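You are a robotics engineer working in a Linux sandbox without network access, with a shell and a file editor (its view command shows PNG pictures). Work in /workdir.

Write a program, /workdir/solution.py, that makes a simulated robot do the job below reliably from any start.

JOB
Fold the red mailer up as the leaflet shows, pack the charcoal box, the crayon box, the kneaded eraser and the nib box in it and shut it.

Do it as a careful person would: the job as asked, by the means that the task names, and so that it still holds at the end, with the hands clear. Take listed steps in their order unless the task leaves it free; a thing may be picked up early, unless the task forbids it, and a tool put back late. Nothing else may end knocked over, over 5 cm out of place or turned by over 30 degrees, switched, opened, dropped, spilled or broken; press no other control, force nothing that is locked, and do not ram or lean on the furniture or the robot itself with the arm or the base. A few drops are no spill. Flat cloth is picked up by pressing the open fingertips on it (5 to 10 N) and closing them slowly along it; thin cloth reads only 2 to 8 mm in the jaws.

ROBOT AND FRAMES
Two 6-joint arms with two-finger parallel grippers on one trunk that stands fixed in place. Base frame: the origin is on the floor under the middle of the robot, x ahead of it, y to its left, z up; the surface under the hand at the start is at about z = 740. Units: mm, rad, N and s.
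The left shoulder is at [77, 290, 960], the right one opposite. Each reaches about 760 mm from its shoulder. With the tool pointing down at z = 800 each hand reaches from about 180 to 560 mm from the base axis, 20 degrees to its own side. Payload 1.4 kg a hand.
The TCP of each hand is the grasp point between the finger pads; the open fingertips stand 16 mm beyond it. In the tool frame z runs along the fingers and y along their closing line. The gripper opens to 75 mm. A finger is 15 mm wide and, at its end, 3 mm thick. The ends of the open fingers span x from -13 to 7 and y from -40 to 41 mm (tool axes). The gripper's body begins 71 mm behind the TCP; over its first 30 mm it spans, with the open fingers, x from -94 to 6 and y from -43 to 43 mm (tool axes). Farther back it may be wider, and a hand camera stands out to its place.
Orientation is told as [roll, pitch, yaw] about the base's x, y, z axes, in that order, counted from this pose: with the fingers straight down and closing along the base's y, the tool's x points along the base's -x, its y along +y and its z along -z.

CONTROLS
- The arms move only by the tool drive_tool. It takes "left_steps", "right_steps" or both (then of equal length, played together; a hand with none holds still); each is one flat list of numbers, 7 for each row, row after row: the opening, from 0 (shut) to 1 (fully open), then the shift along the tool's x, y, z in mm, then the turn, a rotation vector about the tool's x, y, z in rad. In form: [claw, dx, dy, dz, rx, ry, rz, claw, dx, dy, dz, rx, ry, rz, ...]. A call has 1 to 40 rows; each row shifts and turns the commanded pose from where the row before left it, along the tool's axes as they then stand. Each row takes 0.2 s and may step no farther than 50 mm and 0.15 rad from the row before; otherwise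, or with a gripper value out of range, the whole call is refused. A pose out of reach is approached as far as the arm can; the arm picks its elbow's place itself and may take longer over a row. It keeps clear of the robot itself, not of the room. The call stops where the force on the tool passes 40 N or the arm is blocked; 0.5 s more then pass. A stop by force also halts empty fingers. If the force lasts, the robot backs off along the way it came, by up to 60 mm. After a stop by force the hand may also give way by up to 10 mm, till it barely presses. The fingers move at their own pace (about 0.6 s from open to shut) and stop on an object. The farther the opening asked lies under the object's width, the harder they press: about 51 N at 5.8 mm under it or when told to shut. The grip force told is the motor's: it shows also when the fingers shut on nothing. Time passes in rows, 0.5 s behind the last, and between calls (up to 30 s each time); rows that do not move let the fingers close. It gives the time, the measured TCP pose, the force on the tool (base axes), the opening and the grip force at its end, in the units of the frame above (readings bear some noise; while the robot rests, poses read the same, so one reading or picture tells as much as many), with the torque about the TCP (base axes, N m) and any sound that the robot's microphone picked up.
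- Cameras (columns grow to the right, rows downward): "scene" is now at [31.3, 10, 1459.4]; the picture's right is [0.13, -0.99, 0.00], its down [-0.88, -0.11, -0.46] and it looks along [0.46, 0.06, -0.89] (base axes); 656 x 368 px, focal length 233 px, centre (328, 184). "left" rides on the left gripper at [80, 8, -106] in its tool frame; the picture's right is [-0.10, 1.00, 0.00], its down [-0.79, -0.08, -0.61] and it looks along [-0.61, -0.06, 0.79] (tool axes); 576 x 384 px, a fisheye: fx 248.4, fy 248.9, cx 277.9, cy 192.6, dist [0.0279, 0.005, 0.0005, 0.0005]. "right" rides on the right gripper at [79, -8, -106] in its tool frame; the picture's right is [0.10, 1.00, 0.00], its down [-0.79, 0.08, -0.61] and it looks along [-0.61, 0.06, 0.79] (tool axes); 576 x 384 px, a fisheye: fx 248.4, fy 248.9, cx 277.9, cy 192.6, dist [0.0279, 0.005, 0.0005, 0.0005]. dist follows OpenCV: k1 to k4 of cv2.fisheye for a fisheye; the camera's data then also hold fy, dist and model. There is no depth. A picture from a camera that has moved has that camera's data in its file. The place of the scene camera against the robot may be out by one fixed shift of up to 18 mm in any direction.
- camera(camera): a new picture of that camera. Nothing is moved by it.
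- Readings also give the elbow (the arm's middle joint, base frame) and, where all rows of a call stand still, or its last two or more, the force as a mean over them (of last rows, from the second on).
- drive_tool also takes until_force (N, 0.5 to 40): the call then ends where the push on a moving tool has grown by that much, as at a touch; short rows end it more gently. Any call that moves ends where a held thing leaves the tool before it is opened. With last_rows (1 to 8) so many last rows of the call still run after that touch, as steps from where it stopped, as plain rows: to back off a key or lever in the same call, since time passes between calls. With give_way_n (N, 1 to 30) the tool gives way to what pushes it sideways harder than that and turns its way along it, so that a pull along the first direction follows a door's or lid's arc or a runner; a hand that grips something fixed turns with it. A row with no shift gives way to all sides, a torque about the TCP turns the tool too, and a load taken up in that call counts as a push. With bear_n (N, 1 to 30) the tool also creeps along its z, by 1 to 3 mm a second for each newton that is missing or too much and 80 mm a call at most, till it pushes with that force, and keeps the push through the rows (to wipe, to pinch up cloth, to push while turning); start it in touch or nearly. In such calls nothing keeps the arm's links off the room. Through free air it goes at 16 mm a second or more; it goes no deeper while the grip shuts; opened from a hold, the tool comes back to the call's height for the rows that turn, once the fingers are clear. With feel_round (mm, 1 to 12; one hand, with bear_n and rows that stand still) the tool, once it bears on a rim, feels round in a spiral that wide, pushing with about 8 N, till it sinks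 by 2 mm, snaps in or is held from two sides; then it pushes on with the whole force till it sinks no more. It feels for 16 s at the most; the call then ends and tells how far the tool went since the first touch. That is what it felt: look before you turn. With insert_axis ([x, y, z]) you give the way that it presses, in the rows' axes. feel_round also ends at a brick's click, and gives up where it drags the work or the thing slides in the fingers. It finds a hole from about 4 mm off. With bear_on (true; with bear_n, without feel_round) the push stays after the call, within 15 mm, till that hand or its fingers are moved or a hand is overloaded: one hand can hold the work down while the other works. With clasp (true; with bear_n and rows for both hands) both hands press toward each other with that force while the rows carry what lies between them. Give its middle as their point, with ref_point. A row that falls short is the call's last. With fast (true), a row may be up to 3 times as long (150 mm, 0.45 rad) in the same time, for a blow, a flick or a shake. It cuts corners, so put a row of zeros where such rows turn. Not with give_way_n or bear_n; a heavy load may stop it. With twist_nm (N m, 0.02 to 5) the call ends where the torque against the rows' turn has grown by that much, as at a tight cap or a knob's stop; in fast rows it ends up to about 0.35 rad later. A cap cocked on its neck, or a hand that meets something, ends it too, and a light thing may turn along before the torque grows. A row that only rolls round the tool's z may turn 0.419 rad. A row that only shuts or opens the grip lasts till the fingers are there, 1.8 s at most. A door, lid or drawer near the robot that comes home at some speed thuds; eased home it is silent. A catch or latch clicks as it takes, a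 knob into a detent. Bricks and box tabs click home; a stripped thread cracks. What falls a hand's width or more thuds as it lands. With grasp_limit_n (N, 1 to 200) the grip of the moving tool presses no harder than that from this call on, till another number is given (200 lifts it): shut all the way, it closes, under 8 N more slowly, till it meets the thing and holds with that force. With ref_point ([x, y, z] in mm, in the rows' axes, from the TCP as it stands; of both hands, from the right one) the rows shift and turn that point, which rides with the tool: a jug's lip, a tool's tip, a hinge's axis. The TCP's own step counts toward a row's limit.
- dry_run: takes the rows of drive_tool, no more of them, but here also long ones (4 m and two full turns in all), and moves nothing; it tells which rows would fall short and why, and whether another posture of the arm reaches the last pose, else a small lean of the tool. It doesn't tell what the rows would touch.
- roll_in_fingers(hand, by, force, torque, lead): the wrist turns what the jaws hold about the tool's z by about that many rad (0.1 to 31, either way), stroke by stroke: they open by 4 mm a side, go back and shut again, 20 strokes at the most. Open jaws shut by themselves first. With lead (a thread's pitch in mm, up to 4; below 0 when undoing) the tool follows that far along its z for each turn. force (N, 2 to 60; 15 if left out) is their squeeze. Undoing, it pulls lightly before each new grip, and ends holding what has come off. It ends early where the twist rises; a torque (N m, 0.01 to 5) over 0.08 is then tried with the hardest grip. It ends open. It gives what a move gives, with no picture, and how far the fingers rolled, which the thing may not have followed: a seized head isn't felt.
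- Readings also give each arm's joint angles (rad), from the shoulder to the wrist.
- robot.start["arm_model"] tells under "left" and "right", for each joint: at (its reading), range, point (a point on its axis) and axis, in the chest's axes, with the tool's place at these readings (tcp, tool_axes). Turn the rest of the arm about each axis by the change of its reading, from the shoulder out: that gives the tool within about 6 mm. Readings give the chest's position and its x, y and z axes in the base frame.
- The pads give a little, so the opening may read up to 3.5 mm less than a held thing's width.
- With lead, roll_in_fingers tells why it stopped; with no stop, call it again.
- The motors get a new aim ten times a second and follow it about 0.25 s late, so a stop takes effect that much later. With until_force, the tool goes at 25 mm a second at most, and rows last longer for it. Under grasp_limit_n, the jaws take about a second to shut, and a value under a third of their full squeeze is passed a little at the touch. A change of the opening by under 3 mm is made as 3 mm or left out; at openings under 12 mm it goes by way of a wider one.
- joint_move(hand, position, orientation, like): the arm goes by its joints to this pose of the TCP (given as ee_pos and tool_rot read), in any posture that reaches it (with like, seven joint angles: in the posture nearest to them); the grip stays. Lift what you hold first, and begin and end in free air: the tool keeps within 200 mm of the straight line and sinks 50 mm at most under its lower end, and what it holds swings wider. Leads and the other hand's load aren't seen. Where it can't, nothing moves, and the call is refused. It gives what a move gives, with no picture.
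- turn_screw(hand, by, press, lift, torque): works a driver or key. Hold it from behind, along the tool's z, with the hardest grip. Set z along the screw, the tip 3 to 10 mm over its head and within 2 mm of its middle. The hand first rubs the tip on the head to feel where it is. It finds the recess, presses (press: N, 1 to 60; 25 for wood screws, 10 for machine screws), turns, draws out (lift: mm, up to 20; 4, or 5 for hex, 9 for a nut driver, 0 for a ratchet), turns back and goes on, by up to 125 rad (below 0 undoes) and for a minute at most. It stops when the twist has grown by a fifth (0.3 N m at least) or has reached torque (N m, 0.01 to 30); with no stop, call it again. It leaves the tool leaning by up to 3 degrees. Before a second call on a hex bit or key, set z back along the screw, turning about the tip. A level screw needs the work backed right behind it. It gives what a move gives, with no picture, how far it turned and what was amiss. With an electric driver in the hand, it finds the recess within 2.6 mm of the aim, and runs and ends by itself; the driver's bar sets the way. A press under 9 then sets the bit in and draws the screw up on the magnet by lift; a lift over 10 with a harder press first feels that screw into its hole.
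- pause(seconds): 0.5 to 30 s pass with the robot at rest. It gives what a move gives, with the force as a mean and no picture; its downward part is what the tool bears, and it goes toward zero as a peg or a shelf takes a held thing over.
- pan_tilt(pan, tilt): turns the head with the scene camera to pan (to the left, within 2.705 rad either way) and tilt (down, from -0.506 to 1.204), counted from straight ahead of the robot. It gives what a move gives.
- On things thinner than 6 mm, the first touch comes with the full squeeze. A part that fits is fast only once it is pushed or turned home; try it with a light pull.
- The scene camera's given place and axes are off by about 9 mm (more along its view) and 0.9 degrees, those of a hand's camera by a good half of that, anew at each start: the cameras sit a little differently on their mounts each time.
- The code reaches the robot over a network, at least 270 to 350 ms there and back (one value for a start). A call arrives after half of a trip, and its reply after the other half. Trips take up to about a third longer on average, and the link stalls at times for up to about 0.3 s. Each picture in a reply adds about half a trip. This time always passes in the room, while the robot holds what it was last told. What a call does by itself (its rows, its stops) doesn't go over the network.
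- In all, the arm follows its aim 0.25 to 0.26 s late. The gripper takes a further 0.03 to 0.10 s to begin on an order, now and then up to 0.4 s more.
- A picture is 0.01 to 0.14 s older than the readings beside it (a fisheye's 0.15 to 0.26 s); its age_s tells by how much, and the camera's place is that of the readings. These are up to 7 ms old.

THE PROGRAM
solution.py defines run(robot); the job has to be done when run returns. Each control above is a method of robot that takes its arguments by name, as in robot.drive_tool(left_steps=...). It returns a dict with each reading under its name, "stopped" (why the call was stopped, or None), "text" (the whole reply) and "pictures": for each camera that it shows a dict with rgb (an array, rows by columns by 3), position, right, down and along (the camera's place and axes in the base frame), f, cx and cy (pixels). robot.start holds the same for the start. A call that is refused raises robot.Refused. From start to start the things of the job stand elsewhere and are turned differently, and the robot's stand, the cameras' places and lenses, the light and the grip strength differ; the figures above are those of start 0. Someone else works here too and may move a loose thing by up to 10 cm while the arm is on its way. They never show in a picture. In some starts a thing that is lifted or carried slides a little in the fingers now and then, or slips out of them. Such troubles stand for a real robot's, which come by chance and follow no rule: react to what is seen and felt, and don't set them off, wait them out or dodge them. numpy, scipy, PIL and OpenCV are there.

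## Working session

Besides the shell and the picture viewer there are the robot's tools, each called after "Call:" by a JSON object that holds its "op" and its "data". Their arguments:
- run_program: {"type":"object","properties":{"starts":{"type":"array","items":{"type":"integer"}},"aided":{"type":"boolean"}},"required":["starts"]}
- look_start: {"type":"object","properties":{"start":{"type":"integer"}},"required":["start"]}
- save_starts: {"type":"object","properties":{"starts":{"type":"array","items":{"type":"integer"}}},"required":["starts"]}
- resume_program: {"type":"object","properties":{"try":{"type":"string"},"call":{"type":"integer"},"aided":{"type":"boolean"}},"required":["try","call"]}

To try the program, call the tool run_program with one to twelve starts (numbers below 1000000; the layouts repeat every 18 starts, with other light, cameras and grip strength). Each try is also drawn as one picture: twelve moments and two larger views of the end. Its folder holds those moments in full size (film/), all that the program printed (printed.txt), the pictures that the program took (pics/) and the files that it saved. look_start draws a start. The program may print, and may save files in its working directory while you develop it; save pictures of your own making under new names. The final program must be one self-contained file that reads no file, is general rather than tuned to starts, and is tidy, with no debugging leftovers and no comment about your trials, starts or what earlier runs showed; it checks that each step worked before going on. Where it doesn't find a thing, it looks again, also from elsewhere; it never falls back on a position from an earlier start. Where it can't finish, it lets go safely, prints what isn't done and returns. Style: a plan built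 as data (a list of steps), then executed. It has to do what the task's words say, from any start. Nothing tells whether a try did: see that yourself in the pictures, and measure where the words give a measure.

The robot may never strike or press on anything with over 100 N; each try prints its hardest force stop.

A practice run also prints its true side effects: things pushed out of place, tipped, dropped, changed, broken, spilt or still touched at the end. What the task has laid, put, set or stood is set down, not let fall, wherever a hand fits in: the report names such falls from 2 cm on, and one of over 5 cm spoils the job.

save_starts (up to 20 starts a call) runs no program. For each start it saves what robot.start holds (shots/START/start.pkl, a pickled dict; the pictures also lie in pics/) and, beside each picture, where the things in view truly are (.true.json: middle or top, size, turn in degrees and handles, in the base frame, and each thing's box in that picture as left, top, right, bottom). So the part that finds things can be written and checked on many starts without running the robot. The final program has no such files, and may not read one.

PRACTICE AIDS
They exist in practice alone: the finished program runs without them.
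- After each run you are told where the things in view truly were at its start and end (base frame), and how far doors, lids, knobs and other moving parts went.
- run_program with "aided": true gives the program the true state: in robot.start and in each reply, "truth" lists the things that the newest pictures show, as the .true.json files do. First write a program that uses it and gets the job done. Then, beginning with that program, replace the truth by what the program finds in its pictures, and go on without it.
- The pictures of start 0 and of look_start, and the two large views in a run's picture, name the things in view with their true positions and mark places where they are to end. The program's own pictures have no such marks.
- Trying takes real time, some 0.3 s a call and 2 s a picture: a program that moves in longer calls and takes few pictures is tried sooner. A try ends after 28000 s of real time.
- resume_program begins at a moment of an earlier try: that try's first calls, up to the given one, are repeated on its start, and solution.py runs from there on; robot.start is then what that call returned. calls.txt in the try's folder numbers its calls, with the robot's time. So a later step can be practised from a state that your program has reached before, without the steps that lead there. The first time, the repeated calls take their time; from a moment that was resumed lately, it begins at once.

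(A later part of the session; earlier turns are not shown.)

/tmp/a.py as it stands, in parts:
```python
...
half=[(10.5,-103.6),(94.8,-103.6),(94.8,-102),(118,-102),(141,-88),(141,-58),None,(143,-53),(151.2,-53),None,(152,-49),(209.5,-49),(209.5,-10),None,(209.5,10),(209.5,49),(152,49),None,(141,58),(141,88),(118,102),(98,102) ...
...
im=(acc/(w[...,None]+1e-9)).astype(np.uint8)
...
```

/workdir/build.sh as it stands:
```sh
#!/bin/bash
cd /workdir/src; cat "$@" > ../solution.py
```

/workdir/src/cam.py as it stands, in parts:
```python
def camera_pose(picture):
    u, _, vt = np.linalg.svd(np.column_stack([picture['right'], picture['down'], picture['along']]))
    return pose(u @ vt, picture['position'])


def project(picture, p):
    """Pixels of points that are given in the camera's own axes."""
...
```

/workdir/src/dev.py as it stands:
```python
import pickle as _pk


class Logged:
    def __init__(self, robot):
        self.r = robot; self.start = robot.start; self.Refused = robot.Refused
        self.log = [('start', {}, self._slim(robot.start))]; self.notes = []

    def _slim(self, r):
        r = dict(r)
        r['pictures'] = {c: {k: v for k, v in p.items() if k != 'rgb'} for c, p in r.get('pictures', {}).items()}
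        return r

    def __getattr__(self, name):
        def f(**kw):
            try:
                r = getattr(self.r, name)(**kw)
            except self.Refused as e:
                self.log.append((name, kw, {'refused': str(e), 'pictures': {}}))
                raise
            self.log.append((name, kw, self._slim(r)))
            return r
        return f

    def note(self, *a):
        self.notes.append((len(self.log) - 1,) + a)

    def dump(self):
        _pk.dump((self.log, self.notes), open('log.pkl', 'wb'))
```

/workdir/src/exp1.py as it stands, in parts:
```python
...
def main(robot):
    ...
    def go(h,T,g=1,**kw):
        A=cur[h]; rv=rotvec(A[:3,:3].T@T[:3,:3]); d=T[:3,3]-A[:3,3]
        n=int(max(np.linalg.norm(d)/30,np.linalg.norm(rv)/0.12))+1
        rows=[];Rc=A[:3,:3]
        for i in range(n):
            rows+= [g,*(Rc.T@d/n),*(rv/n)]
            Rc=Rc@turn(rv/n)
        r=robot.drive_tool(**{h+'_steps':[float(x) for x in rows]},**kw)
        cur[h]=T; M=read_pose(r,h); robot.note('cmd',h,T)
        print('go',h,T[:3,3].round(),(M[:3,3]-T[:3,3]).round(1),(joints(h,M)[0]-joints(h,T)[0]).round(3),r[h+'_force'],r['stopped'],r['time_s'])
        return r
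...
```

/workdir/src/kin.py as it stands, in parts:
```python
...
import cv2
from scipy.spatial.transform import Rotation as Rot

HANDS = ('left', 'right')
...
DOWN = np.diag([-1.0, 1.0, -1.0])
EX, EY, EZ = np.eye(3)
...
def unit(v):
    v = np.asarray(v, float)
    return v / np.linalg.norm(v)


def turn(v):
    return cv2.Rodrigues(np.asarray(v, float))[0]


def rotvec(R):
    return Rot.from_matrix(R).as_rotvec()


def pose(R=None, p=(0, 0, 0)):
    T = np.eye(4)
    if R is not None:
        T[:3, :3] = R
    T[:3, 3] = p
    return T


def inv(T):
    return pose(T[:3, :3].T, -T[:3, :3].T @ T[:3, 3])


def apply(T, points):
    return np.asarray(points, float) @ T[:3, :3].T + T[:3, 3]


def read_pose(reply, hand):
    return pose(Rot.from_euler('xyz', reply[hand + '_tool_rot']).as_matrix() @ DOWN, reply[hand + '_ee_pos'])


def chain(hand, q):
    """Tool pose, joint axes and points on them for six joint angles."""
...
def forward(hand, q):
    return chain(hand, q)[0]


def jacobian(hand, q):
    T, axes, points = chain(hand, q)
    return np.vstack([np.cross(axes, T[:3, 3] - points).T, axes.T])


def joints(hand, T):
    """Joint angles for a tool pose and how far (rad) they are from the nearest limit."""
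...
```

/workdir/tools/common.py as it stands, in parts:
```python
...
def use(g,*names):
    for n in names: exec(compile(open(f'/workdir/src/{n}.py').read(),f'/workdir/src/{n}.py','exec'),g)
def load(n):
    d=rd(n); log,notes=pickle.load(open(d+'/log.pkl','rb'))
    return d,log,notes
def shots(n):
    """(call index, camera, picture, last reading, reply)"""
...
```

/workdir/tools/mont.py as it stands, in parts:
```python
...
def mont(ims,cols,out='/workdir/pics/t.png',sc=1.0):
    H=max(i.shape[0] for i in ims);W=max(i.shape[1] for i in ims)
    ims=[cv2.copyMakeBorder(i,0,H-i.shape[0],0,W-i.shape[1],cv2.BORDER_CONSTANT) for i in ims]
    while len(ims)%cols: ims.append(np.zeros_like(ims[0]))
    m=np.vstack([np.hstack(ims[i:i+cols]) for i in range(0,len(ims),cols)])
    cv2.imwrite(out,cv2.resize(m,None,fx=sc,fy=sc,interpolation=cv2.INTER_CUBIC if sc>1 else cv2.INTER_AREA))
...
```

View /workdir/pics/t.png

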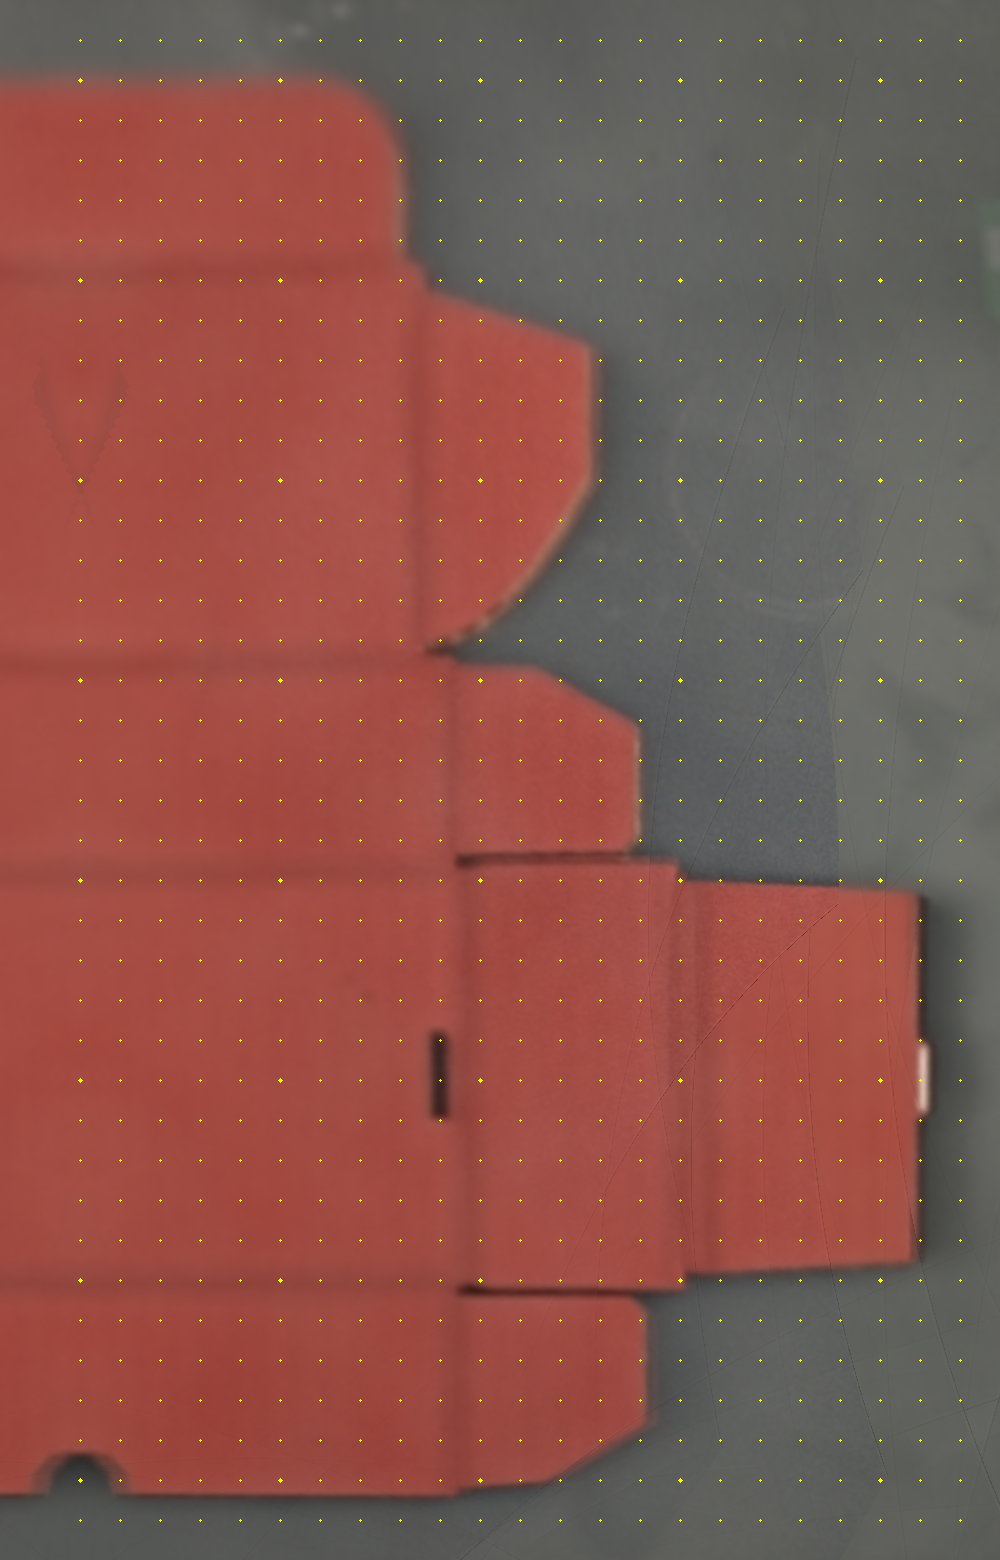

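```bash
cd /workdir; cat > /tmp/b.py <<'E'
import sys;sys.path.insert(0,'/workdir/tools')
from common import *
use(globals(),'kin','cam')
out=pickle.load(open('/tmp/fit.pkl','rb'))
def H(a):
    ft,et,e1,ex,e2,ow,i1,i2,w1,w2,w3,w4,w5,w6,t1,t2,t3,t4=a[:18]
    return [(10.5,-ft),(94.8,-ft),(94.8,-et),(e1,-et),(ex,-e2),(ex,-58),None,(143,-ow),(151.2,-ow),None,(152,-i1),(209.4,-i2),(209.4,-10),None,(209.4,10),(209.4,i2),(152,i1),None,(ex,58),(ex,e2),(e1,et),(98,et),None,(100,w1),(114,w2),(w3,w4),(w3,w5),(86.9,w6),None,(t1,203.8),(t2,235),(t3,246),(60,t4),(0,t4)]
a=np.array([103.6,102,118,141,88,53,49,47,112,127,128,148,182,196,80,78,72,250,0,0,0,0.])
a0=a.copy()
def res(a,o,x):
    h=np.array([p or (0,0) for p in H(a)]);k=o['E'][:,0].astype(int);t=o['E'][:,1:]
    P=np.c_[h[k]*(1-t)+h[k+1]*t,0*k];P[:,0]*=np.sign(o['P'][:,0])
    p=dict(o['p']);p['cx']+=a[18];p['cy']+=a[19];p['f']+=a[20];p['fy']+=a[20]
    return ((project(p,apply(pose(turn(x[:3]/200),x[3:])@o['C'],P))-o['e'])*o['n']).sum(1)+a[21]
X=np.zeros((len(out),6))
for it in range(12):
    n=len(a);A=np.zeros((n+X.size,)*2);b=np.zeros(n+X.size);A[:n,:n]=np.eye(n)*.02;b[:n]=.02*(a-a0);rs=[]
    for i,o in enumerate(out):
        r=res(a,o,X[i]);w=1/(1+(r/.4)**2);rs.append(r)
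        J=np.array([(res(a+d*1e-3,o,X[i])-r)*1e3 for d in np.eye(n)]+[(res(a,o,X[i]+d*1e-3)-r)*1e3 for d in np.eye(6)])
        ix=np.r_[:n,n+6*i:n+6*i+6];A[np.ix_(ix,ix)]+=(J*w)@J.T;b[ix]+=(J*w)@r
    d=-np.linalg.solve(A,b);a+=d[:n];X+=d[n:].reshape(-1,6)
print(np.median(abs(np.concatenate(rs))),a)
pickle.dump([p and tuple(np.round(p,1).tolist()) for p in H(a)],open('/tmp/half.pkl','wb'))
E
python3 /tmp/b.py; python3 /tmp/a.py >/dev/null 2>&1;python3 /tmp/b.py; python3 /tmp/a.py 2>/dev/null
python3 -c "
import cv2;im=cv2.imread('/workdir/pics/t.png').astype(float);import numpy as np
r=im[...,2]
from scipy.signal import find_peaks
for name,v,f in [('side',r[920:1020].mean(0),lambda i:i/4-20),('ear',r[1320:1420].mean(0),lambda i:i/4-20),('wing',r[380:480].mean(0),lambda i:i/4-20),('y',r[:,160:320].mean(1),lambda i:270-i/4)]: print(name,[f(i) for i in find_peaks(-v,prominence=3)[0].tolist()])
v=r[1050:1110,420:460].mean(0); w=(v.max()-v)>(v.max()-v.min())/2; print('slot',(np.where(w)[0][[0,-1]]+420)/4-20)
v=r[1000:1160,436:442].mean(1); w=(v.max()-v)>(v.max()-v.min())/2; print('slot',270-(np.where(w)[0][[0,-1]]+1000)/4)
"
```

```text
0.10525551141552023 [104.53 101.67 116.47 142.5   86.57  52.96  48.99  45.82 109.8  122.76 130.87 148.16 182.45 198.03  82.98  81.82  74.69 251.21  -1.3    0.25   0.02   0.26]
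0.0800990728552026 [104.5  101.73 116.23 142.54  86.53  52.96  49.05  45.79 110.78 122.52 131.   148.68 182.35 198.04  82.88  81.96  75.13 251.21  -1.33   0.3   -0.01   0.27]
(10.5, -104.5) (94.8, -104.5) 1465 0.0 -0.0
(94.8, -104.5) (94.8, -101.7) 11 0.29 1.68
(94.8, -101.7) (116.2, -101.7) 311 0.54 -0.28
(116.2, -101.7) (142.5, -86.5) 391 -0.01 -0.01
(142.5, -86.5) (142.5, -58.0) 351 0.01 0.01
(143.0, -53.0) (151.2, -53.0) 122 0.01 0.0
(152.0, -49.0) (209.4, -45.8) 723 0.19 0.01
(209.4, -45.8) (209.4, -10.0) 209 -0.02 -0.03
(209.4, 10.0) (209.4, 45.8) 184 -0.02 -0.03
(209.4, 45.8) (152.0, 49.0) 444 0.27 0.12
(142.5, 58.0) (142.5, 86.5) 230 -0.0 -0.0
(142.5, 86.5) (116.2, 101.7) 164 0.0 -0.0
(116.2, 101.7) (98.0, 101.7) 92 -0.26 0.33
(100.0, 110.8) (114.0, 122.5) 142 0.46 0.34
(114.0, 122.5) (131.0, 148.7) 249 0.33 0.22
(131.0, 148.7) (131.0, 182.4) 186 -0.0 0.0
(131.0, 182.4) (86.9, 198.0) 150 0.0 0.0
(82.9, 203.8) (82.0, 235.0) 119 0.0 0.33
(82.0, 235.0) (75.1, 246.0) 39 -0.33 -0.36
(75.1, 246.0) (60.0, 251.2) 9 -0.0 0.39
(60.0, 251.2) (0.0, 251.2) 0 nan nan
side [3.75, 11.75, 27.25, 34.25, 49.5, 57.5, 66.25, 73.5, 80.5, 99.5, 100.5, 110.5, 125.0, 132.75, 140.5, 144.5, 149.5, 152.25, 158.5, 160.5, 174.75, 183.5, 190.5, 199.0, 200.5, 202.75, 211.0, 220.5]
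ear [4.25, 19.5, 29.5, 32.75, 42.0, 56.0, 64.0, 71.0, 89.5, 95.75, 100.5, 107.0, 113.75, 129.5, 130.75, 144.75, 150.5, 160.5, 170.75, 189.0, 192.5, 203.25, 219.25]
wing [-2.5, 2.5, 19.5, 27.0, 34.0, 42.0, 50.5, 65.0, 79.5, 87.0, 90.5, 100.5, 116.25, 133.75, 140.5, 150.5, 165.0, 177.25, 184.0, 190.5, 201.0, 213.5]
y [259.5, 249.5, 239.5, 229.5, 210.5, 203.0, 199.25, 189.25, 176.5, 167.5, 158.75, 157.75, 148.25, 139.5, 129.5, 129.0, 110.5, 103.75, 99.25, 80.5, 71.75, 66.25, 50.75, 49.25, 30.5, 21.75, 10.5, 1.25, -9.5, -15.25, -29.5, -39.5, -49.25, -51.75, -69.5, -79.5, -88.5, -94.5, -106.0]
slot [89.75 93.75]
slot [ 11.5 -11.5]
```

```bash
cd /workdir; sed -i "s/^out=pickle.load(open('\/tmp\/fit.pkl','rb'))/out=[o for o in pickle.load(open('\/tmp\/fit.pkl','rb')) if len(sys.argv)<2 or o['c']==sys.argv[1]]/; s/^pickle.dump(\[p and/if len(sys.argv)<2: pickle.dump([p and/" /tmp/b.py
cat >> /tmp/b.py <<'E'
for i,o in enumerate(out): o['C']=pose(turn(X[i][:3]/200),X[i][3:])@o['C']
if len(sys.argv)>1: pickle.dump(out,open(f'/tmp/fit_{sys.argv[1]}.pkl','wb'))
E
python3 /tmp/b.py left; python3 /tmp/b.py right
cat > /tmp/c.py <<'E'
import sys;sys.path.insert(0,'/workdir/tools')
from common import *
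from scipy.optimize import least_squares
use(globals(),'kin','cam')
M=pose(turn(np.radians(-87)*EZ),[377,3,742.8])
d,log,notes=load(3)
def grav(h,q):
    T,ax,pt=chain(h,q)
    ms=[(1.5,(pt[1]+pt[2])/2,1),(1.0,(pt[2]+pt[3])/2,2),(.45,pt[4]*.8+pt[3]*.2,3),(.4,pt[4]+20*T[:3,2],4),(.6,pt[4]+75*T[:3,2]+8*T[:3,0],5)]
    return np.array([sum(ax[j]@np.cross(c-pt[j],[0,0,-9.81e-3*m]) for m,c,l in ms if l>=j) for j in range(6)])
for h in HANDS:
    out=pickle.load(open(f'/tmp/fit_{h}.pkl','rb'))
    Q=np.array([joints(h,o['T'])[0] for o in out]); G=np.array([grav(h,q) for q in Q])
    cm=[n[3] for n in notes if n[2]==h][1:23]
    lag=np.sign(np.array([joints(h,c)[0] for c in cm])-Q)
    def res(x,raw=False):
        r=[]
        for o,q,g,l in zip(out,Q,G,lag):
            dq=(x[:6]+x[18:24]*g+x[24:30]*np.tanh(g/.05)+x[30:36]*l+x[36:42]*q)/200
            mount=inv(o['T'])@o['rp']
            T=pose(turn(x[12:15]/200),x[15:18]+M[:3,3]-turn(x[12:15]/200)@M[:3,3])@forward(h,q+dq)@pose(turn(x[6:9]/200),x[9:12])
            Tt=M@inv(o['C'])@inv(mount)
            r.append(np.r_[Tt[:3,3]-T[:3,3],rotvec(Tt[:3,:3]@T[:3,:3].T)*200])
        return np.array(r)
    for name,ix in [('off+mount',np.r_[:12]),('+base',np.r_[:18]),('+grav',np.r_[:24]),('+base+sign',np.r_[:18,24:30]),('+grav+sign',np.r_[:30]),('grav+sign,nobase',np.r_[:12,14:17,18:30]),('+lag',np.r_[:36]),('+scale',np.r_[:42])]:
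        def f(y):
            x=np.zeros(42);x[ix]=y; return np.r_[res(x).ravel(),y*.03]
        s=least_squares(f,np.zeros(len(ix)),max_nfev=6);x=np.zeros(42);x[ix]=s.x
        print(h,name,np.sqrt((res(x)**2).mean(0)))
        if name in('+lag','grav+sign,nobase'): print(x.reshape(-1,6))
E
python3 /tmp/c.py
```

```text
0.06215819970468947 [104.46 101.71 116.11 142.58  86.52  52.97  49.02  45.77 110.51 122.39 131.08 148.63 182.38 198.04  82.95  82.09  75.29 251.3   -1.23   0.25  -0.02   0.2 ]
0.07928134229593023 [104.63 101.85 116.25 142.55  86.63  53.02  49.16  45.9  111.03 122.59 130.93 148.76 182.4  198.08  82.82  81.87  74.79 251.07  -0.96   1.03   0.36   0.28]
left off+mount [1.05 0.93 0.5  0.61 0.59 0.64]
left +base [0.72 0.64 0.48 0.42 0.49 0.63]
left +grav [0.65 0.58 0.31 0.22 0.3  0.54]
left +base+sign [0.66 0.64 0.41 0.25 0.28 0.54]
left +grav+sign [0.63 0.59 0.31 0.21 0.27 0.53]
left grav+sign,nobase [0.62 0.61 0.44 0.24 0.33 0.54]
[[ 1.29 -1.61  1.03  0.89  7.38 -0.24]
 [-1.17  0.01  0.78  4.88 -2.53 -3.51]
 [ 0.    0.    0.09  1.75 -2.5   0.  ]
 [-0.    0.22 -0.13  2.2  -0.48 -0.17]
 [-0.   -1.61  1.03  0.21  0.15  1.77]
 [ 0.    0.    0.    0.    0.    0.  ]
 [ 0.    0.    0.    0.    0.    0.  ]]
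left +lag [0.37 0.38 0.15 0.24 0.26 0.29]
[[ 0.85 -0.48  1.1   0.97  6.01 -0.29]
 [-1.08  0.39  0.81  5.1  -2.42 -4.5 ]
 [-0.08 -2.31 -0.27  3.15 -3.35  2.48]
 [-0.    0.2  -0.26  1.68  3.38 -0.14]
 [-0.   -0.48  1.1   0.29 -0.04  0.73]
 [-0.4  -0.18 -0.01 -0.04  0.14 -0.1 ]
 [ 0.    0.    0.    0.    0.    0.  ]]
left +scale [0.29 0.35 0.13 0.23 0.21 0.28]
right off+mount [2.08 1.99 2.1  0.72 1.39 0.67]
right +base [0.65 0.69 0.33 0.29 0.4  0.48]
right +grav [0.63 0.64 0.22 0.26 0.27 0.48]
right +base+sign [0.6  0.7  0.31 0.23 0.26 0.47]
right +grav+sign [0.58 0.66 0.22 0.24 0.22 0.48]
right grav+sign,nobase [0.56 0.71 0.57 0.3  0.28 0.48]
[[  3.03  -1.82   0.16 -11.26  -0.91  -2.51]
 [ -0.06  -1.32  -1.16  -0.66  -6.03   4.8 ]
 [  0.     0.    -3.    -8.71  -4.4    0.  ]
 [ -0.     0.27  -0.12   0.99   0.28  -0.25]
 [  0.    -1.82   0.16   0.47   0.42   1.21]
 [  0.     0.     0.     0.     0.     0.  ]
 [  0.     0.     0.     0.     0.     0.  ]]
right +lag [0.29 0.28 0.18 0.16 0.11 0.18]
[[  2.75  -0.62  -1.14 -11.91  -1.8   -2.43]
 [ -0.23  -1.39  -1.1   -0.54  -6.03   4.11]
 [ -1.    -0.41  -2.8   -9.69  -5.62   0.62]
 [ -0.     0.16   0.29   0.51   0.57  -0.13]
 [ -0.    -0.62  -1.14   0.37   0.3    0.54]
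 [ -0.51  -0.09  -0.02  -0.18  -0.13  -0.08]
 [  0.     0.     0.     0.     0.     0.  ]]
right +scale [0.28 0.28 0.17 0.17 0.11 0.17]
```

```bash
cd /workdir; cat > /tmp/d.py <<'E'
import sys;sys.path.insert(0,'/workdir/tools')
from common import *
use(globals(),'kin','cam')
d,log,notes=load(3)
for h in HANDS:
    L=[];Tq=[]
    for i,_,hh,T in notes:
        if hh!=h: continue
        r=log[i][2];q=joints(h,read_pose(r,h))[0];J=jacobian(h,q)
        L.append(joints(h,T)[0]-q);Tq.append(-J.T@np.r_[np.array(r[h+'_force'])/1000,r[h+'_moment']])
    L=np.array(L);Tq=np.array(Tq)
    k=(L*Tq).sum(0)/(L*L).sum(0);print(h,k,(Tq-L*k).std(0),np.median(abs(L[:24]),0)*1000)
for i,_,h,T in notes[2:8]:
    print([((joints(h,T)[0]-joints(h,read_pose(log[i+j][2],h))[0])*1000).round() for j in (0,1)], log[i][2][h+'_grip_width'])
E
python3 /tmp/d.py
python3 - <<'E'
s=open('/workdir/src/exp1.py').read()
s=s[:s.index("    rng=")]+'''
    def show(L,g,views):
        go('left',L,g=g)
        for V in views:
            print(joints('right',V)[1],joints('left',L)[1])
            go('right',V,g=1); robot.camera(camera='right')
    def view(target,look,dist,x):
        # camera looks along `look`
        mount=inv(read_pose(s,'right'))@camera_pose(s['pictures']['right'])
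        z=unit(look); dn=unit(np.array(x)-z*(z@x)); C=pose(np.column_stack([np.cross(dn,z),dn,z])@turn([-.3,0,0]),np.array(target)-z*dist)
        return C@inv(mount)
    V=view([380,100,860],[0.0,1,-0.25],260,[0,0,1])
    go('right',pose(DOWN,[330,-250,950]))
    show(pose(DOWN,[350,100,790]),0,[V])
    show(pose(DOWN,[350,100,790]),1,[V])
    show(pose(turn(-1.57*EZ)@DOWN,[380,140,790]),1,[V])
    show(pose(turn(-1.57*EZ)@DOWN,[380,140,790]),0,[V])
    show(pose(turn(1.4*EZ)@DOWN,[370,70,790]),0,[V])
    show(pose(turn(1.4*EZ)@DOWN,[370,70,790]),1,[V])
    show(pose(turn(.7*EZ)@DOWN,[360,70,790]),1,[V])
    show(pose(turn(-.7*EZ)@DOWN,[360,110,790]),1,[V])
    robot.camera(camera='scene')
'''
s=s.replace("        print('go'","        if r['stopped']: print('go'")
open('/workdir/src/exp2.py','w').write(s)
E
./build.sh kin.py cam.py dev.py exp2.py
```

```text
left [ 10.84 -17.67  81.41 -62.54   1.55   1.73] [0.23 0.37 0.51 0.5  0.11 0.09] [ 3.42 13.31 13.14  8.32  9.67  4.79]
right [ 36.09 -21.02  75.38 -33.75   0.62   5.93] [0.29 0.26 0.57 0.7  0.11 0.12] [ 4.26 13.03 11.24  9.83  7.86  8.5 ]
[array([  4.,  22., -22.,  11.,  13.,   3.]), array([  3.,  21., -19.,   9.,  13.,   4.])] 75.1
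[array([ -4., -15.,  13., -10., -10.,  12.]), array([ -3., -16.,  12.,  -9., -10.,  12.])] 0.0
[array([  4.,  17., -15.,   3.,  13.,  -6.]), array([  4.,  18., -16.,   4.,  13.,  -7.])] 75.1
[array([-2.,  9., -2., -0., -7., -1.]), array([ 0., 11., -4.,  3., -8., -4.])] 0.0
[array([ -2., -19.,  15., -13.,  -7.,   9.]), array([ -2., -19.,  15., -13.,  -7.,   9.])] 75.1
[array([  5., -13.,   9.,  -7.,   9.,  -3.]), array([  4., -13.,   9.,  -7.,   9.,  -4.])] 0.0
```

Call:
{"op": "run_program", "data": {"starts": [1], "aided": true}}

```text
start 1: the program ran to its end; ended at 40 s after 26 calls; force stops 0; side effects: none; picture: runs/004_start1/film.png
truly, at the start (base frame, mm): red mailer middle [377.0, 3.0, 741.0], turned -87.0 degrees; charcoal box middle [542.0, 316.0, 748.0], turned -117.0 degrees; red mailer inside top [381.0, 3.0, 743.0], turned -87.0 degrees; crayon box middle [357.0, -305.0, 748.0], turned -44.0 degrees; kneaded eraser middle [378.0, 283.0, 748.0], turned 107.0 degrees; nib box middle [585.0, -254.0, 748.0], turned 97.0 degrees; red mailer right front ear middle [306.0, -118.0, 741.0], turned to -0.0 degrees (shut 90.0, open 0.0); red mailer left front ear middle [295.0, 117.0, 741.0], turned to -0.0 degrees (shut 90.0, open 0.0); red mailer left wall top middle [370.0, 158.0, 741.0], turned to -0.0 degrees (shut 90.0, open 0.0); red mailer left inner wall middle [368.0, 187.0, 741.0], turned to 0.0 degrees (shut 90.0, open 0.0); red mailer left outer wall middle [371.0, 128.0, 741.0], turned to -0.0 degrees (shut 90.0, open 0.0); red mailer right outer wall middle [383.0, -122.0, 741.0], turned to -0.0 degrees (shut 90.0, open 0.0); red mailer right wall top middle [384.0, -152.0, 741.0], turned to -0.0 degrees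 (shut 90.0, open 0.0); red mailer right inner wall middle [386.0, -180.0, 741.0], turned to 0.0 degrees (shut 90.0, open 0.0); red mailer front wall middle [299.0, -1.0, 741.0], turned to 0.0 degrees (shut 90.0, open 0.0); red mailer left back ear middle [448.0, 124.0, 741.0], turned to 0.0 degrees (shut 90.0, open 0.0)
truly, at the end (base frame, mm): red mailer middle [377.0, 3.0, 741.0], turned -87.0 degrees; charcoal box middle [542.0, 316.0, 748.0], turned -117.0 degrees; red mailer inside top [381.0, 3.0, 743.0], turned -87.0 degrees; crayon box middle [357.0, -305.0, 748.0], turned -44.0 degrees; kneaded eraser middle [378.0, 283.0, 748.0], turned 107.0 degrees; nib box middle [585.0, -254.0, 748.0], turned 97.0 degrees; red mailer left outer wall middle [371.0, 128.0, 741.0], turned to -0.0 degrees (shut 90.0, open 0.0); red mailer left wall top middle [370.0, 158.0, 741.0], turned to -0.0 degrees (shut 90.0, open 0.0); red mailer left front ear middle [295.0, 117.0, 741.0], turned to -0.0 degrees (shut 90.0, open 0.0); red mailer left inner wall middle [368.0, 187.0, 741.0], turned to 0.0 degrees (shut 90.0, open 0.0); red mailer left back ear middle [448.0, 124.0, 741.0], turned to 0.0 degrees (shut 90.0, open 0.0); red mailer front wall middle [299.0, -1.0, 741.0], turned to 0.0 degrees (shut 90.0, open 0.0); red mailer back wall middle [455.0, 7.0, 741.0], turned to -0.0 degrees (shut 90.0, open 0.0); red mailer left lid wing middle [527.0, 117.0, 741.0], turned to 0.0 degrees (shut 90.0, open 0.0); red mailer lid middle [531.0, 11.0, 741.0], turned to -0.0 degrees (shut 90.0, open 0.0); red mailer right outer wall middle [383.0, -122.0, 741.0], turned to -0.0 degrees (shut 90.0, open 0.0)
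truly, parts that move: red mailer right front ear turns from 90 (shut) to 0 (open) degrees: -0 at the start, -0 to -0 on the way, -0 at the end; red mailer left front ear turns from 90 (shut) to 0 (open) degrees: -0 at the start, -0 to -0 on the way, -0 at the end; red mailer left wall top turns from 90 (shut) to 0 (open) degrees: -0 at the start, -0 to -0 on the way, -0 at the end; red mailer left inner wall turns from 90 (shut) to 0 (open) degrees: 0 at the start, 0 to 0 on the way, 0 at the end; red mailer left outer wall turns from 90 (shut) to 0 (open) degrees: -0 at the start, -0 to -0 on the way, -0 at the end; red mailer right outer wall turns from 90 (shut) to 0 (open) degrees: -0 at the start, -0 to -0 on the way, -0 at the end; red mailer right wall top turns from 90 (shut) to 0 (open) degrees: -0 at the start, -0 to -0 on the way, -0 at the end; red mailer right inner wall turns from 90 (shut) to 0 (open) degrees: 0 at the start, 0 to 0 on the way, 0 at the end
0.7117216280656464 0.6613323935795301
0.7117216280656464 0.6613323935795301
0.7117216280656464 0.709337145206259
0.7117216280656464 0.709337145206259
0.7117216280656464 0.11853778047765728
0.7117216280656464 0.11853778047765728
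0.7117216280656464 0.6586035361438849
0.7117216280656464 0.6149200152626952
```

```bash
cd /workdir; python3 tools/mont.py 4 3 1.1
```

```text
9
```

View /workdir/pics/t.png

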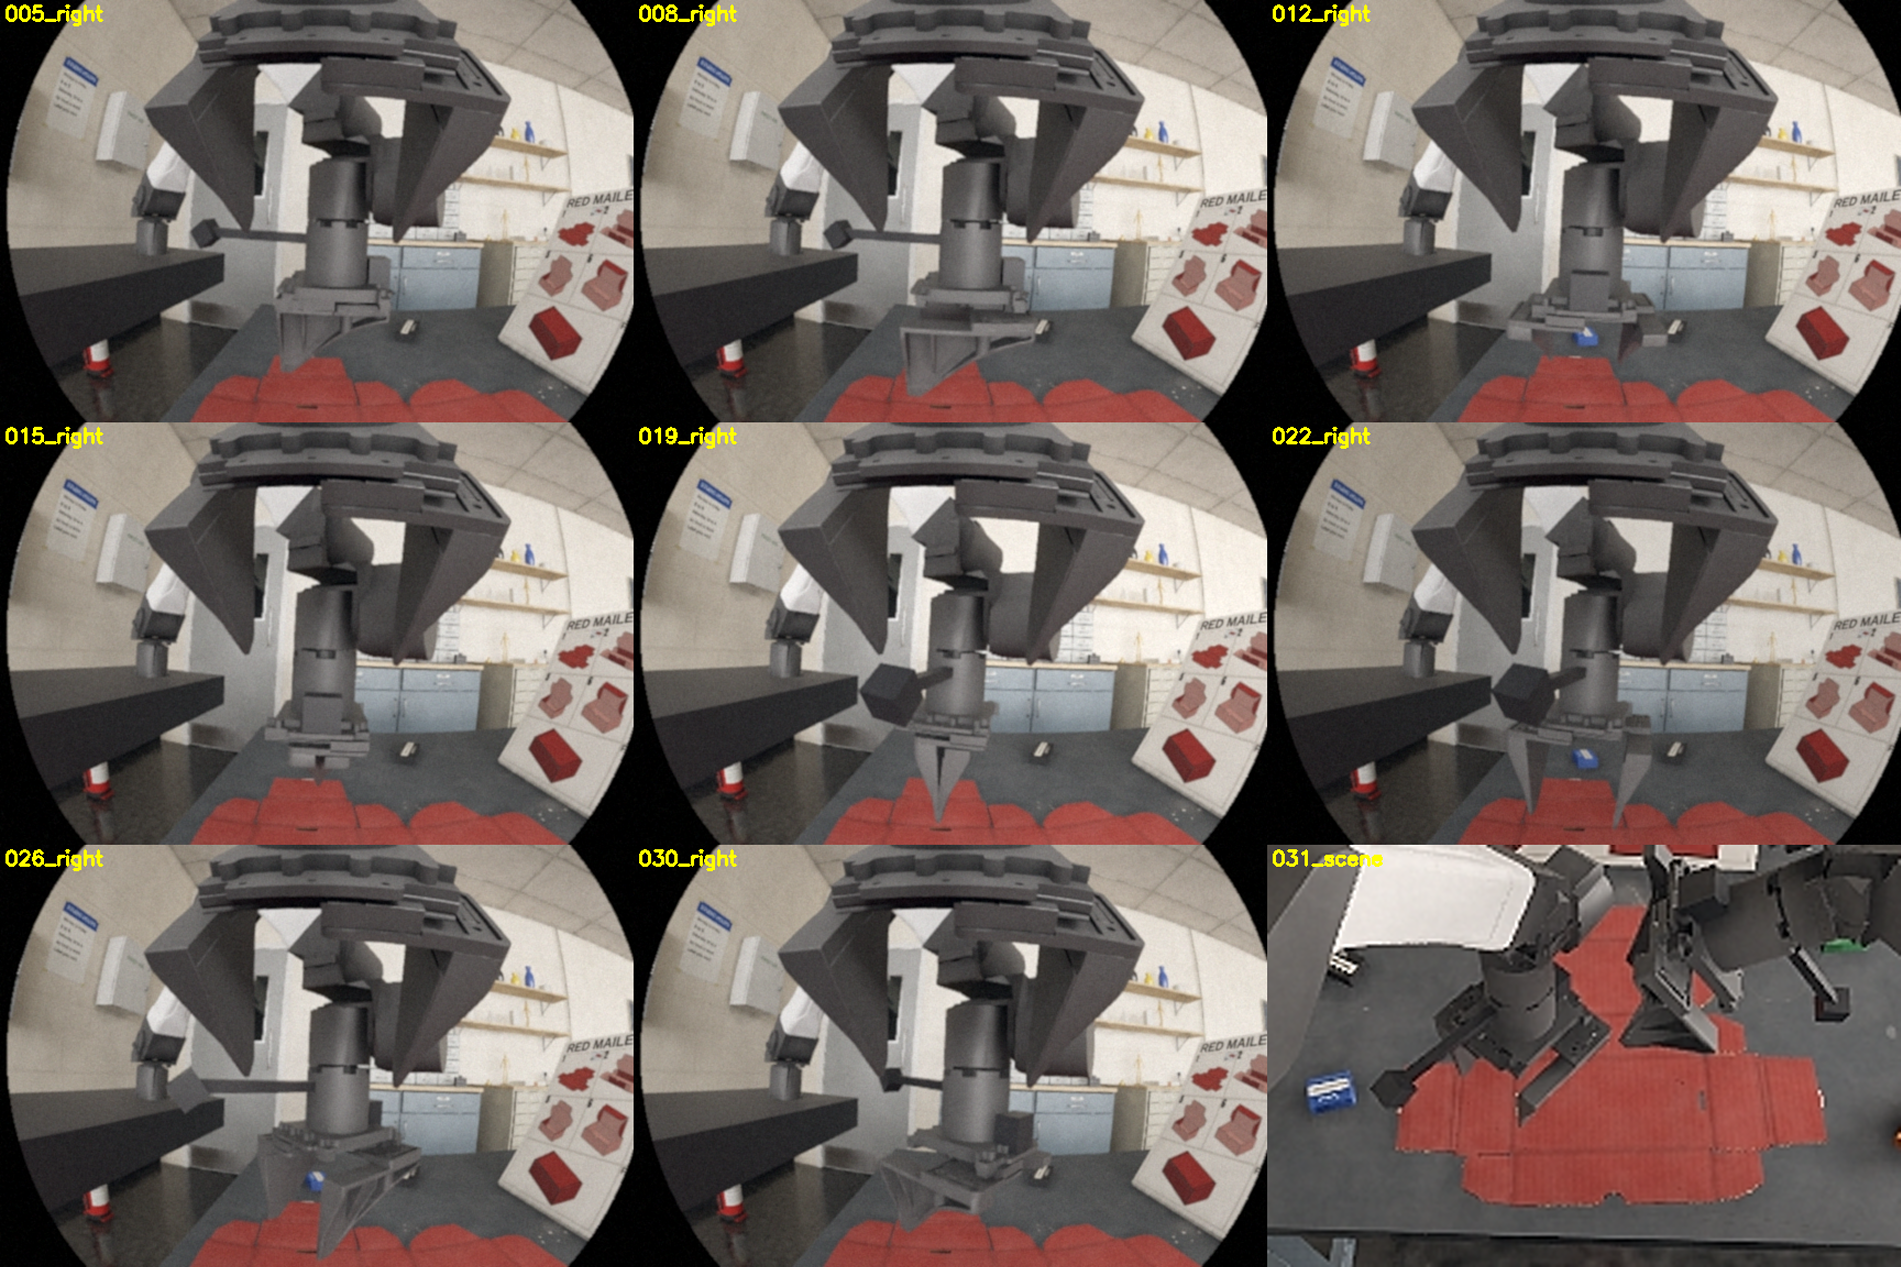

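```bash
cd /workdir; cat > src/model.py <<'E'
TABLE, CARD = 740.0, 2.8


def mirrored(half):
    return half + [(-x, y) for x, y in half[::-1]]


def blank():
    """The mailer's panels, flat: name -> parent, point on the crease, crease axis, outline."""
    panels = {
        'floor': (None, (0, 0), EX, mirrored([(98.2, -51.6), (98.2, 51.6)])),
        'front': ('floor', (0, -51.6), -EX,
                  mirrored([(4, -93.6), (9, -97.5), (10.5, -103.7), (94.8, -103.7), (94.8, -51.6)])),
        'back': ('floor', (0, 51.6), EX, mirrored([(94.8, 51.6), (94.8, 104.5)])),
        'lid': ('back', (0, 104.5), EX, mirrored([(86.9, 104.5), (86.9, 203.8)])),
        'tuck': ('lid', (0, 203.8), EX,
                 mirrored([(82.3, 203.8), (81.6, 232.0), (77.5, 241.0), (69.5, 247.3), (60.0, 249.4)])),
    }
    ear = [(94.8, 54.7), (138.0, 54.7), (141.5, 58.0), (141.5, 85.9), (115.4, 100.8), (94.8, 101.5)]
    for tag, s in (('L', -1), ('R', 1)):
        for name, parent, crease, outline in (
                ('front ear', 'front', 94.8, [(x, -y) for x, y in ear[::-1]]),
                ('back ear', 'back', 94.8, ear),
                ('outer', 'floor', 98.2, [(98.2, -52.6), (151.2, -52.6), (151.2, 52.6), (98.2, 52.6)]),
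                ('top', 'outer ' + tag, 151.2, [(151.2, -48.8), (158.2, -48.6), (158.2, 48.6), (151.2, 48.8)]),
                ('inner', 'top ' + tag, 158.2, [(158.2, -48.6), (207.9, -45.5), (207.9, 45.5), (158.2, 48.6)]),
                ('wing', 'lid', 86.9, [(86.9, 107.5), (99.3, 109.6), (113.4, 121.4), (130.0, 147.4),
                                       (130.0, 181.0), (86.9, 196.4)])):
            panels[name + ' ' + tag] = (parent, (s * crease, 0), -s * EY, [(s * x, y) for x, y in outline[::s]])
    return {name: (parent, np.array([*at, 0.0]), axis, np.array([(x, y, 0.0) for x, y in outline]))
            for name, (parent, at, axis, outline) in panels.items()}


PANELS = blank()


def frames(angles):
    """Each panel's flat coordinates -> the box's axes (origin on the table), for crease angles in degrees."""
    out = {}
    for name, (parent, at, axis, _) in PANELS.items():
        if parent is None:
            out[name] = pose(None, (0, 0, CARD / 2))
        else:
            R = turn(axis * np.radians(angles.get(name, 0.0)))
            out[name] = out[parent] @ pose(R, at - R @ at)
    return out


def on_table(x, y, yaw):
    return pose(turn(yaw * EZ), (x, y, TABLE))


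def place_of(T):
    return np.array([T[0, 3], T[1, 3], np.arctan2(T[1, 0], T[0, 0])])


def along_outline(outline, step, margin):
    """Points along a panel's outline, and the outline's direction at each."""
    points, ways = [], []
    for a, b in zip(outline, np.roll(outline, -1, 0)):
        length = np.linalg.norm(b - a)
        if length > 2 * margin:
            t = np.linspace(margin, length - margin, int(length / step) + 2)
            points.append(a + t[:, None] * (b - a) / length)
            ways.append(np.tile((b - a) / length, (len(t), 1)))
    return np.vstack(points), np.vstack(ways)


def flat_edges():
    """Points on the cut edge of the flat blank's upper face, and the edge's direction."""
    points, ways = [np.vstack(x) for x in zip(*[along_outline(p[3], 5.0, 3.0) for p in PANELS.values()])]
    beyond = points + 5.0 * np.cross(ways, EZ)
    free = np.array([all(cv2.pointPolygonTest(p[3][:, :2].astype(np.float32), (float(x), float(y)), True) < -3.5
                         for p in PANELS.values()) for x, y, _ in beyond])
    return points[free] + CARD * EZ, ways[free]


FLAT_EDGES = flat_edges()
E
cat > src/calib.py <<'E'
LINK_MASS = np.array([1.5, 1.0, 0.45, 0.4, 0.6])
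SAG = np.array([0.0, 1.0, 0.3, 5.0, 5.0, 0.0]) * 1e-3
FLAWS = {'zero': (np.zeros(6), [0.015, 0.012, 0.012, 0.04, 0.04, 0.02]),
         'sag': (SAG, [1e-5, 5e-4, 8e-4, 3e-3, 3e-3, 1e-5]),
         'play': (np.array([-2.2, 0, 0, 1.8, 1.2, 3.0]) * 1e-3, [8e-4, 1e-5, 1e-5, 1e-3, 1e-3, 2e-3]),
         'stand': (np.zeros(6), [0.005, 0.005, 0.005, 6, 6, 3]),
         'mount': (np.zeros(6), [0.008, 0.008, 0.008, 4, 4, 4]),
         'lens': (np.zeros(3), [1.5, 1.5, 1.0])}
FLAW_MEAN, FLAW_SPREAD = [np.concatenate([v[i] for v in FLAWS.values()]) for i in (0, 1)]
FINGERTIPS = np.array([[2.0, -38.5, 16.0], [2.0, 38.5, 16.0]])


def twist(x):
    return pose(turn(x[:3]), x[3:6])


def gravity(hand, q):
    """The torque (N m) that the arm's own weight puts on each joint."""
    T, axes, at = chain(hand, q)
    centres = np.array([(at[1] + at[2]) / 2, (at[2] + at[3]) / 2, 0.2 * at[3] + 0.8 * at[4],
                        at[4] + 20 * T[:3, 2], at[4] + 75 * T[:3, 2] + 8 * T[:3, 0]])
    load = np.triu(np.ones((6, 5)), -1) * LINK_MASS
    lever = load @ centres - load.sum(1)[:, None] * at
    return 9.81e-3 * (axes[:, 1] * lever[:, 0] - axes[:, 0] * lever[:, 1])


def true_pose(hand, flaws, q, heading=0.0, weight=None):
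    """Where the tool truly is when the motors read q; heading is the way the first joint last went."""
    weight = gravity(hand, q) if weight is None else weight
    lean = np.tanh(weight / 0.05)
    lean[0] = heading
    middle = pose(None, (400, 0, TABLE))
    return (middle @ twist(flaws[18:24]) @ inv(middle)
            @ forward(hand, q + flaws[:6] + flaws[6:12] * weight + flaws[12:18] * lean))


def with_lens(picture, lens):
    return dict(picture, cx=picture['cx'] + lens[0], cy=picture['cy'] + lens[1], f=picture['f'] + lens[2],
                fy=picture.get('fy', picture['f']) + lens[2])


def slopes(f, x, steps):
    r = f(x)
    return r, np.column_stack([(f(x + d) - r) / s for d, s in zip(np.diag(steps), steps)])


def sample(image, pixels, border=0):
    flat = np.asarray(pixels, np.float32).reshape(len(pixels), -1, 2)
    out = cv2.remap(image, flat, None, cv2.INTER_LINEAR, borderValue=border)
    return out.reshape(pixels.shape[:-1] + image.shape[2:])


def redness(picture):
    rgb = picture['rgb'].astype(np.float32)
    return rgb[..., 0] - (rgb[..., 1] + rgb[..., 2]) / 2


def red_mask(picture):
    r, g, b = cv2.split(cv2.GaussianBlur(picture['rgb'].astype(np.float32), (0, 0), 0.8))
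    return (r > 1.45 * g + 6) & (r > 1.35 * b + 6) & (g - b < 0.2 * (r - b) + 4)


def edge_normals(picture, points, ways):
    pixels = project(picture, points)
    d = project(picture, points + 0.5 * ways) - pixels
    return pixels, np.column_stack([-d[:, 1], d[:, 0]]) / np.maximum(np.linalg.norm(d, axis=1), 1e-9)[:, None]


def find_edges(red, clear, pixels, normals, window):
    """For each pixel, the sharpest end of red along its outward normal, and whether there is one."""
    t = np.arange(-window - 3, window + 3.1, 0.25)
    profile = sample(red, pixels[:, None] + t[None, :, None] * normals[:, None])
    fall = -4 * gaussian_filter1d(profile, 5, axis=1, order=1)[:, 12:-12]
    best = fall.argmax(1)
    found = pixels + (t[12:-12][best] - 0.25)[:, None] * normals
    good = (fall.max(1) > 6) & (best > 0) & (best < fall.shape[1] - 1)
    return found, good & (sample(clear, found) > 0.99) & (sample(clear, pixels) > 0.99)


def fit_flat(picture, clear, seen, windows):
    """Refines the flat blank's pose in a camera's axes; gives it with its weights, or None."""
    points, ways = FLAT_EDGES
    red = redness(picture)
    for window in windows:
        pixels, normals = edge_normals(picture, apply(seen, points), ways @ seen[:3, :3].T)
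        found, good = find_edges(red, clear, pixels, normals, window)
        if good.sum() < 60:
            return None

        def miss(x):
            at = project(with_lens(picture, x[6:]), apply(twist(x) @ seen, points[good]))
            return ((at - found[good]) * normals[good]).sum(1)
        for _ in range(4):
            r, J = slopes(miss, np.zeros(9), [1e-5] * 3 + [1e-3] * 6)
            w = 1 / (1 + (r * 8 / window) ** 2)
            H = (J.T * w) @ J
            seen = twist(-np.linalg.solve(H[:6, :6] + 1e-3 * np.eye(6), (J.T * w)[:6] @ r)) @ seen
    if (np.abs(r) < 1.0).sum() < max(60, 0.6 * good.sum()):
        return None
    spread = np.linalg.inv(H + 1e-6 * np.eye(9)) * 0.3 ** 2 + np.diag([1.1e-3] * 3 + [0.3] * 3 + [0.01] * 3) ** 2
    return seen, np.linalg.cholesky(np.linalg.inv(spread)).T


def calibrate(views, tips, places):
    """Fits both arms' flaws and the blank's places to the views of the flat blank and of the fingertips."""
    n = len(FLAW_MEAN)
    mean = np.concatenate([FLAW_MEAN, FLAW_MEAN] + list(places))
    spread = np.concatenate([FLAW_SPREAD, FLAW_SPREAD] + [[40, 40, 0.1]] * len(places))
    x = mean.copy()
    for round_ in range(4):
        H, g, misses = np.diag(spread ** -2.0), (x - mean) / spread ** 2, []
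        for view in views:
            hand, weight = view['hand'], gravity(view['hand'], view['q'])

            def miss(y):
                camera = true_pose(hand, y, view['q'], view['heading'], weight) @ twist(y[24:30]) @ view['mount']
                off = inv(camera) @ on_table(*y[n:]) @ inv(view['seen'])
                return view['weights'] @ np.r_[cv2.Rodrigues(off[:3, :3])[0].ravel(), off[:3, 3], y[30:33]]
            at = np.r_[np.arange(n) + n * HANDS.index(hand), np.arange(3) + 2 * n + 3 * view['place']]
            r, J = slopes(miss, x[at], spread[at] * 1e-2)
            w = 1.0 if round_ < 2 else 1 / (1 + r @ r / 60)
            H[np.ix_(at, at)] += w * J.T @ J
            g[at] += w * J.T @ r
            misses.append(np.linalg.norm(r))
        for hand, (picture, mount, pixels) in tips.items():
            def miss(y):
                return (project(with_lens(picture, y[6:]), apply(inv(twist(y) @ mount), FINGERTIPS))
                        - pixels).ravel() / 0.5
            at = np.arange(24, 33) + n * HANDS.index(hand)
            r, J = slopes(miss, x[at], spread[at] * 1e-2)
            H[np.ix_(at, at)] += J.T @ J
            g[at] += J.T @ r
        x = x - np.linalg.solve(H, g)
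    return dict(zip(HANDS, x[:2 * n].reshape(2, n))), list(x[2 * n:].reshape(-1, 3)), misses
E
sed -i 's/^from scipy.spatial.transform/from scipy.ndimage import gaussian_filter1d\nfrom scipy.spatial.transform/' src/kin.py
cat > /tmp/e.py <<'E'
import sys;sys.path.insert(0,'/workdir/tools')
from common import *
import time
use(globals(),'kin','cam','model','calib')
d,log,notes=load(3)
S=[s for s in shots(3) if s[1]!='scene' and s[0]>0]
hand={}
for c in HANDS:
  for o in (0,1):
    m=np.zeros((384,576),np.uint8)
    if c=='left': poly=[(215,0),(130,108),(236,232),(250,110),(345,95),(355,220),(450,105),(370,0)] if o else [(215,0),(170,60),(170,95),(225,110),(298,226),(365,125),(400,100),(400,50),(360,0)]
    else: poly=[(180,0),(125,100),(226,222),(242,100),(355,100),(355,230),(470,95),(400,0)] if o else [(180,0),(175,95),(235,110),(292,226),(362,125),(425,70),(420,0)]
    cv2.fillPoly(m,[np.array(poly)],1); m=1-cv2.dilate(m[::-1,::-1].copy(),np.ones((11,11))); Y,X=np.mgrid[:384,:576]; hand[c,o]=(m*(np.hypot(X-278,Y-192)<280)*(X>4)*(Y>4)*(Y<379)).astype(np.float32)
B=on_table(377,3,np.radians(-87));V=[];ims=[]
for i,c,p,last,r in S:
    T=read_pose(last,c);q=joints(c,T)[0];cm=[n[3] for n in notes if n[0]<i and n[2]==c][-1]
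    f=fit_flat(p,hand[c,last[c+'_grip_width']>30],inv(camera_pose(p))@B,(30,20,12,6,3,3))
    V.append(dict(hand=c,q=q,heading=np.sign(joints(c,cm)[0][0]-q[0]),mount=inv(T)@camera_pose(p),seen=f[0],weights=f[1],place=0))
t=time.time()
fl,pl,ms=calibrate(V,{},[place_of(B)]);print(time.time()-t,pl,np.array(ms))
for h in HANDS: print((fl[h]-FLAW_MEAN)/FLAW_SPREAD); print(np.array([np.r_[v['mount'][:3,3],rotvec(v['mount'][:3,:3])*100] for v in V if v['hand']==h]).std(0))
pickle.dump((fl,pl,V),open('/tmp/cal1.pkl','wb'))
ims=[]
for i,c,p,last,r in shots(4):
    if p['file'][:3] in('005','008','019','022') :
        T=read_pose(last,c);C=true_pose(c,fl[c],joints(c,T)[0])@twist(fl[c][24:30])@inv(T)@camera_pose(p)
        L=true_pose('left',fl['left'],joints('left',read_pose(last,'left'))[0])
        sc=4
        A,Z=np.meshgrid(np.arange(-120,110,1/sc),np.arange(-140,30,1/sc))
        P={'005':(A,0*A-5,Z),'008':(A,0*A-42,Z),'019':(0*A+5,A,Z),'022':(0*A+5,A,Z)}[p['file'][:3]]
        im=sample(p['rgb'][:,:,::-1].copy(),project(with_lens(p,fl[c][30:]),apply(inv(C)@L,np.stack(P,-1))))
        im=np.clip(im*2.2-60,0,255).astype(np.uint8)
        for x in range(-120,110,10):
          for y in range(-140,30,10): cv2.circle(im,((x+120)*4,(y+140)*4),3 if x%50==0 and y%50==0 else 1,(0,255,255) if x or y else (255,0,0),-1)
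        ims.append(im)
mont(ims,2)
E
python3 /tmp/e.py
```

```text
0.7437882423400879 [array([381.95,   8.17,  -1.51])] [2.1  2.14 2.88 3.84 3.27 3.51 1.84 2.03 2.56 2.32 4.42 2.57 3.15 1.8  2.58 2.13 4.92 1.88 1.75 2.64 4.31 5.4  1.36 2.   2.45 3.81 2.37 0.99 2.22 2.4  0.7  1.61 1.68 1.94 1.53 2.99 2.36 2.6  2.91
 1.69 3.49 2.9  2.01 4.82]
[-0.33 -0.3   0.58  0.12  0.78 -0.08  0.   -0.78 -0.75  0.56  0.51  0.   -0.09 -0.    0.   -0.25 -0.3   0.53  0.08 -2.04 -0.04  0.77 -0.17  0.65 -1.02  0.19  0.07  0.97 -0.43 -0.73 -0.13  0.13  0.13]
[0.12 0.16 0.15 0.08 0.09 0.07]
[ 0.75 -0.42 -0.02 -1.64 -0.24 -0.89  0.   -1.06  0.46 -0.51  0.52  0.   -0.53 -0.   -0.   -0.67  0.57  0.12 -1.03 -0.51  0.01 -0.78  0.15  0.56 -0.42 -0.52 -0.24 -0.33 -1.28  1.6  -0.01  0.17  0.06]
[0.17 0.18 0.17 0.09 0.06 0.05]
```

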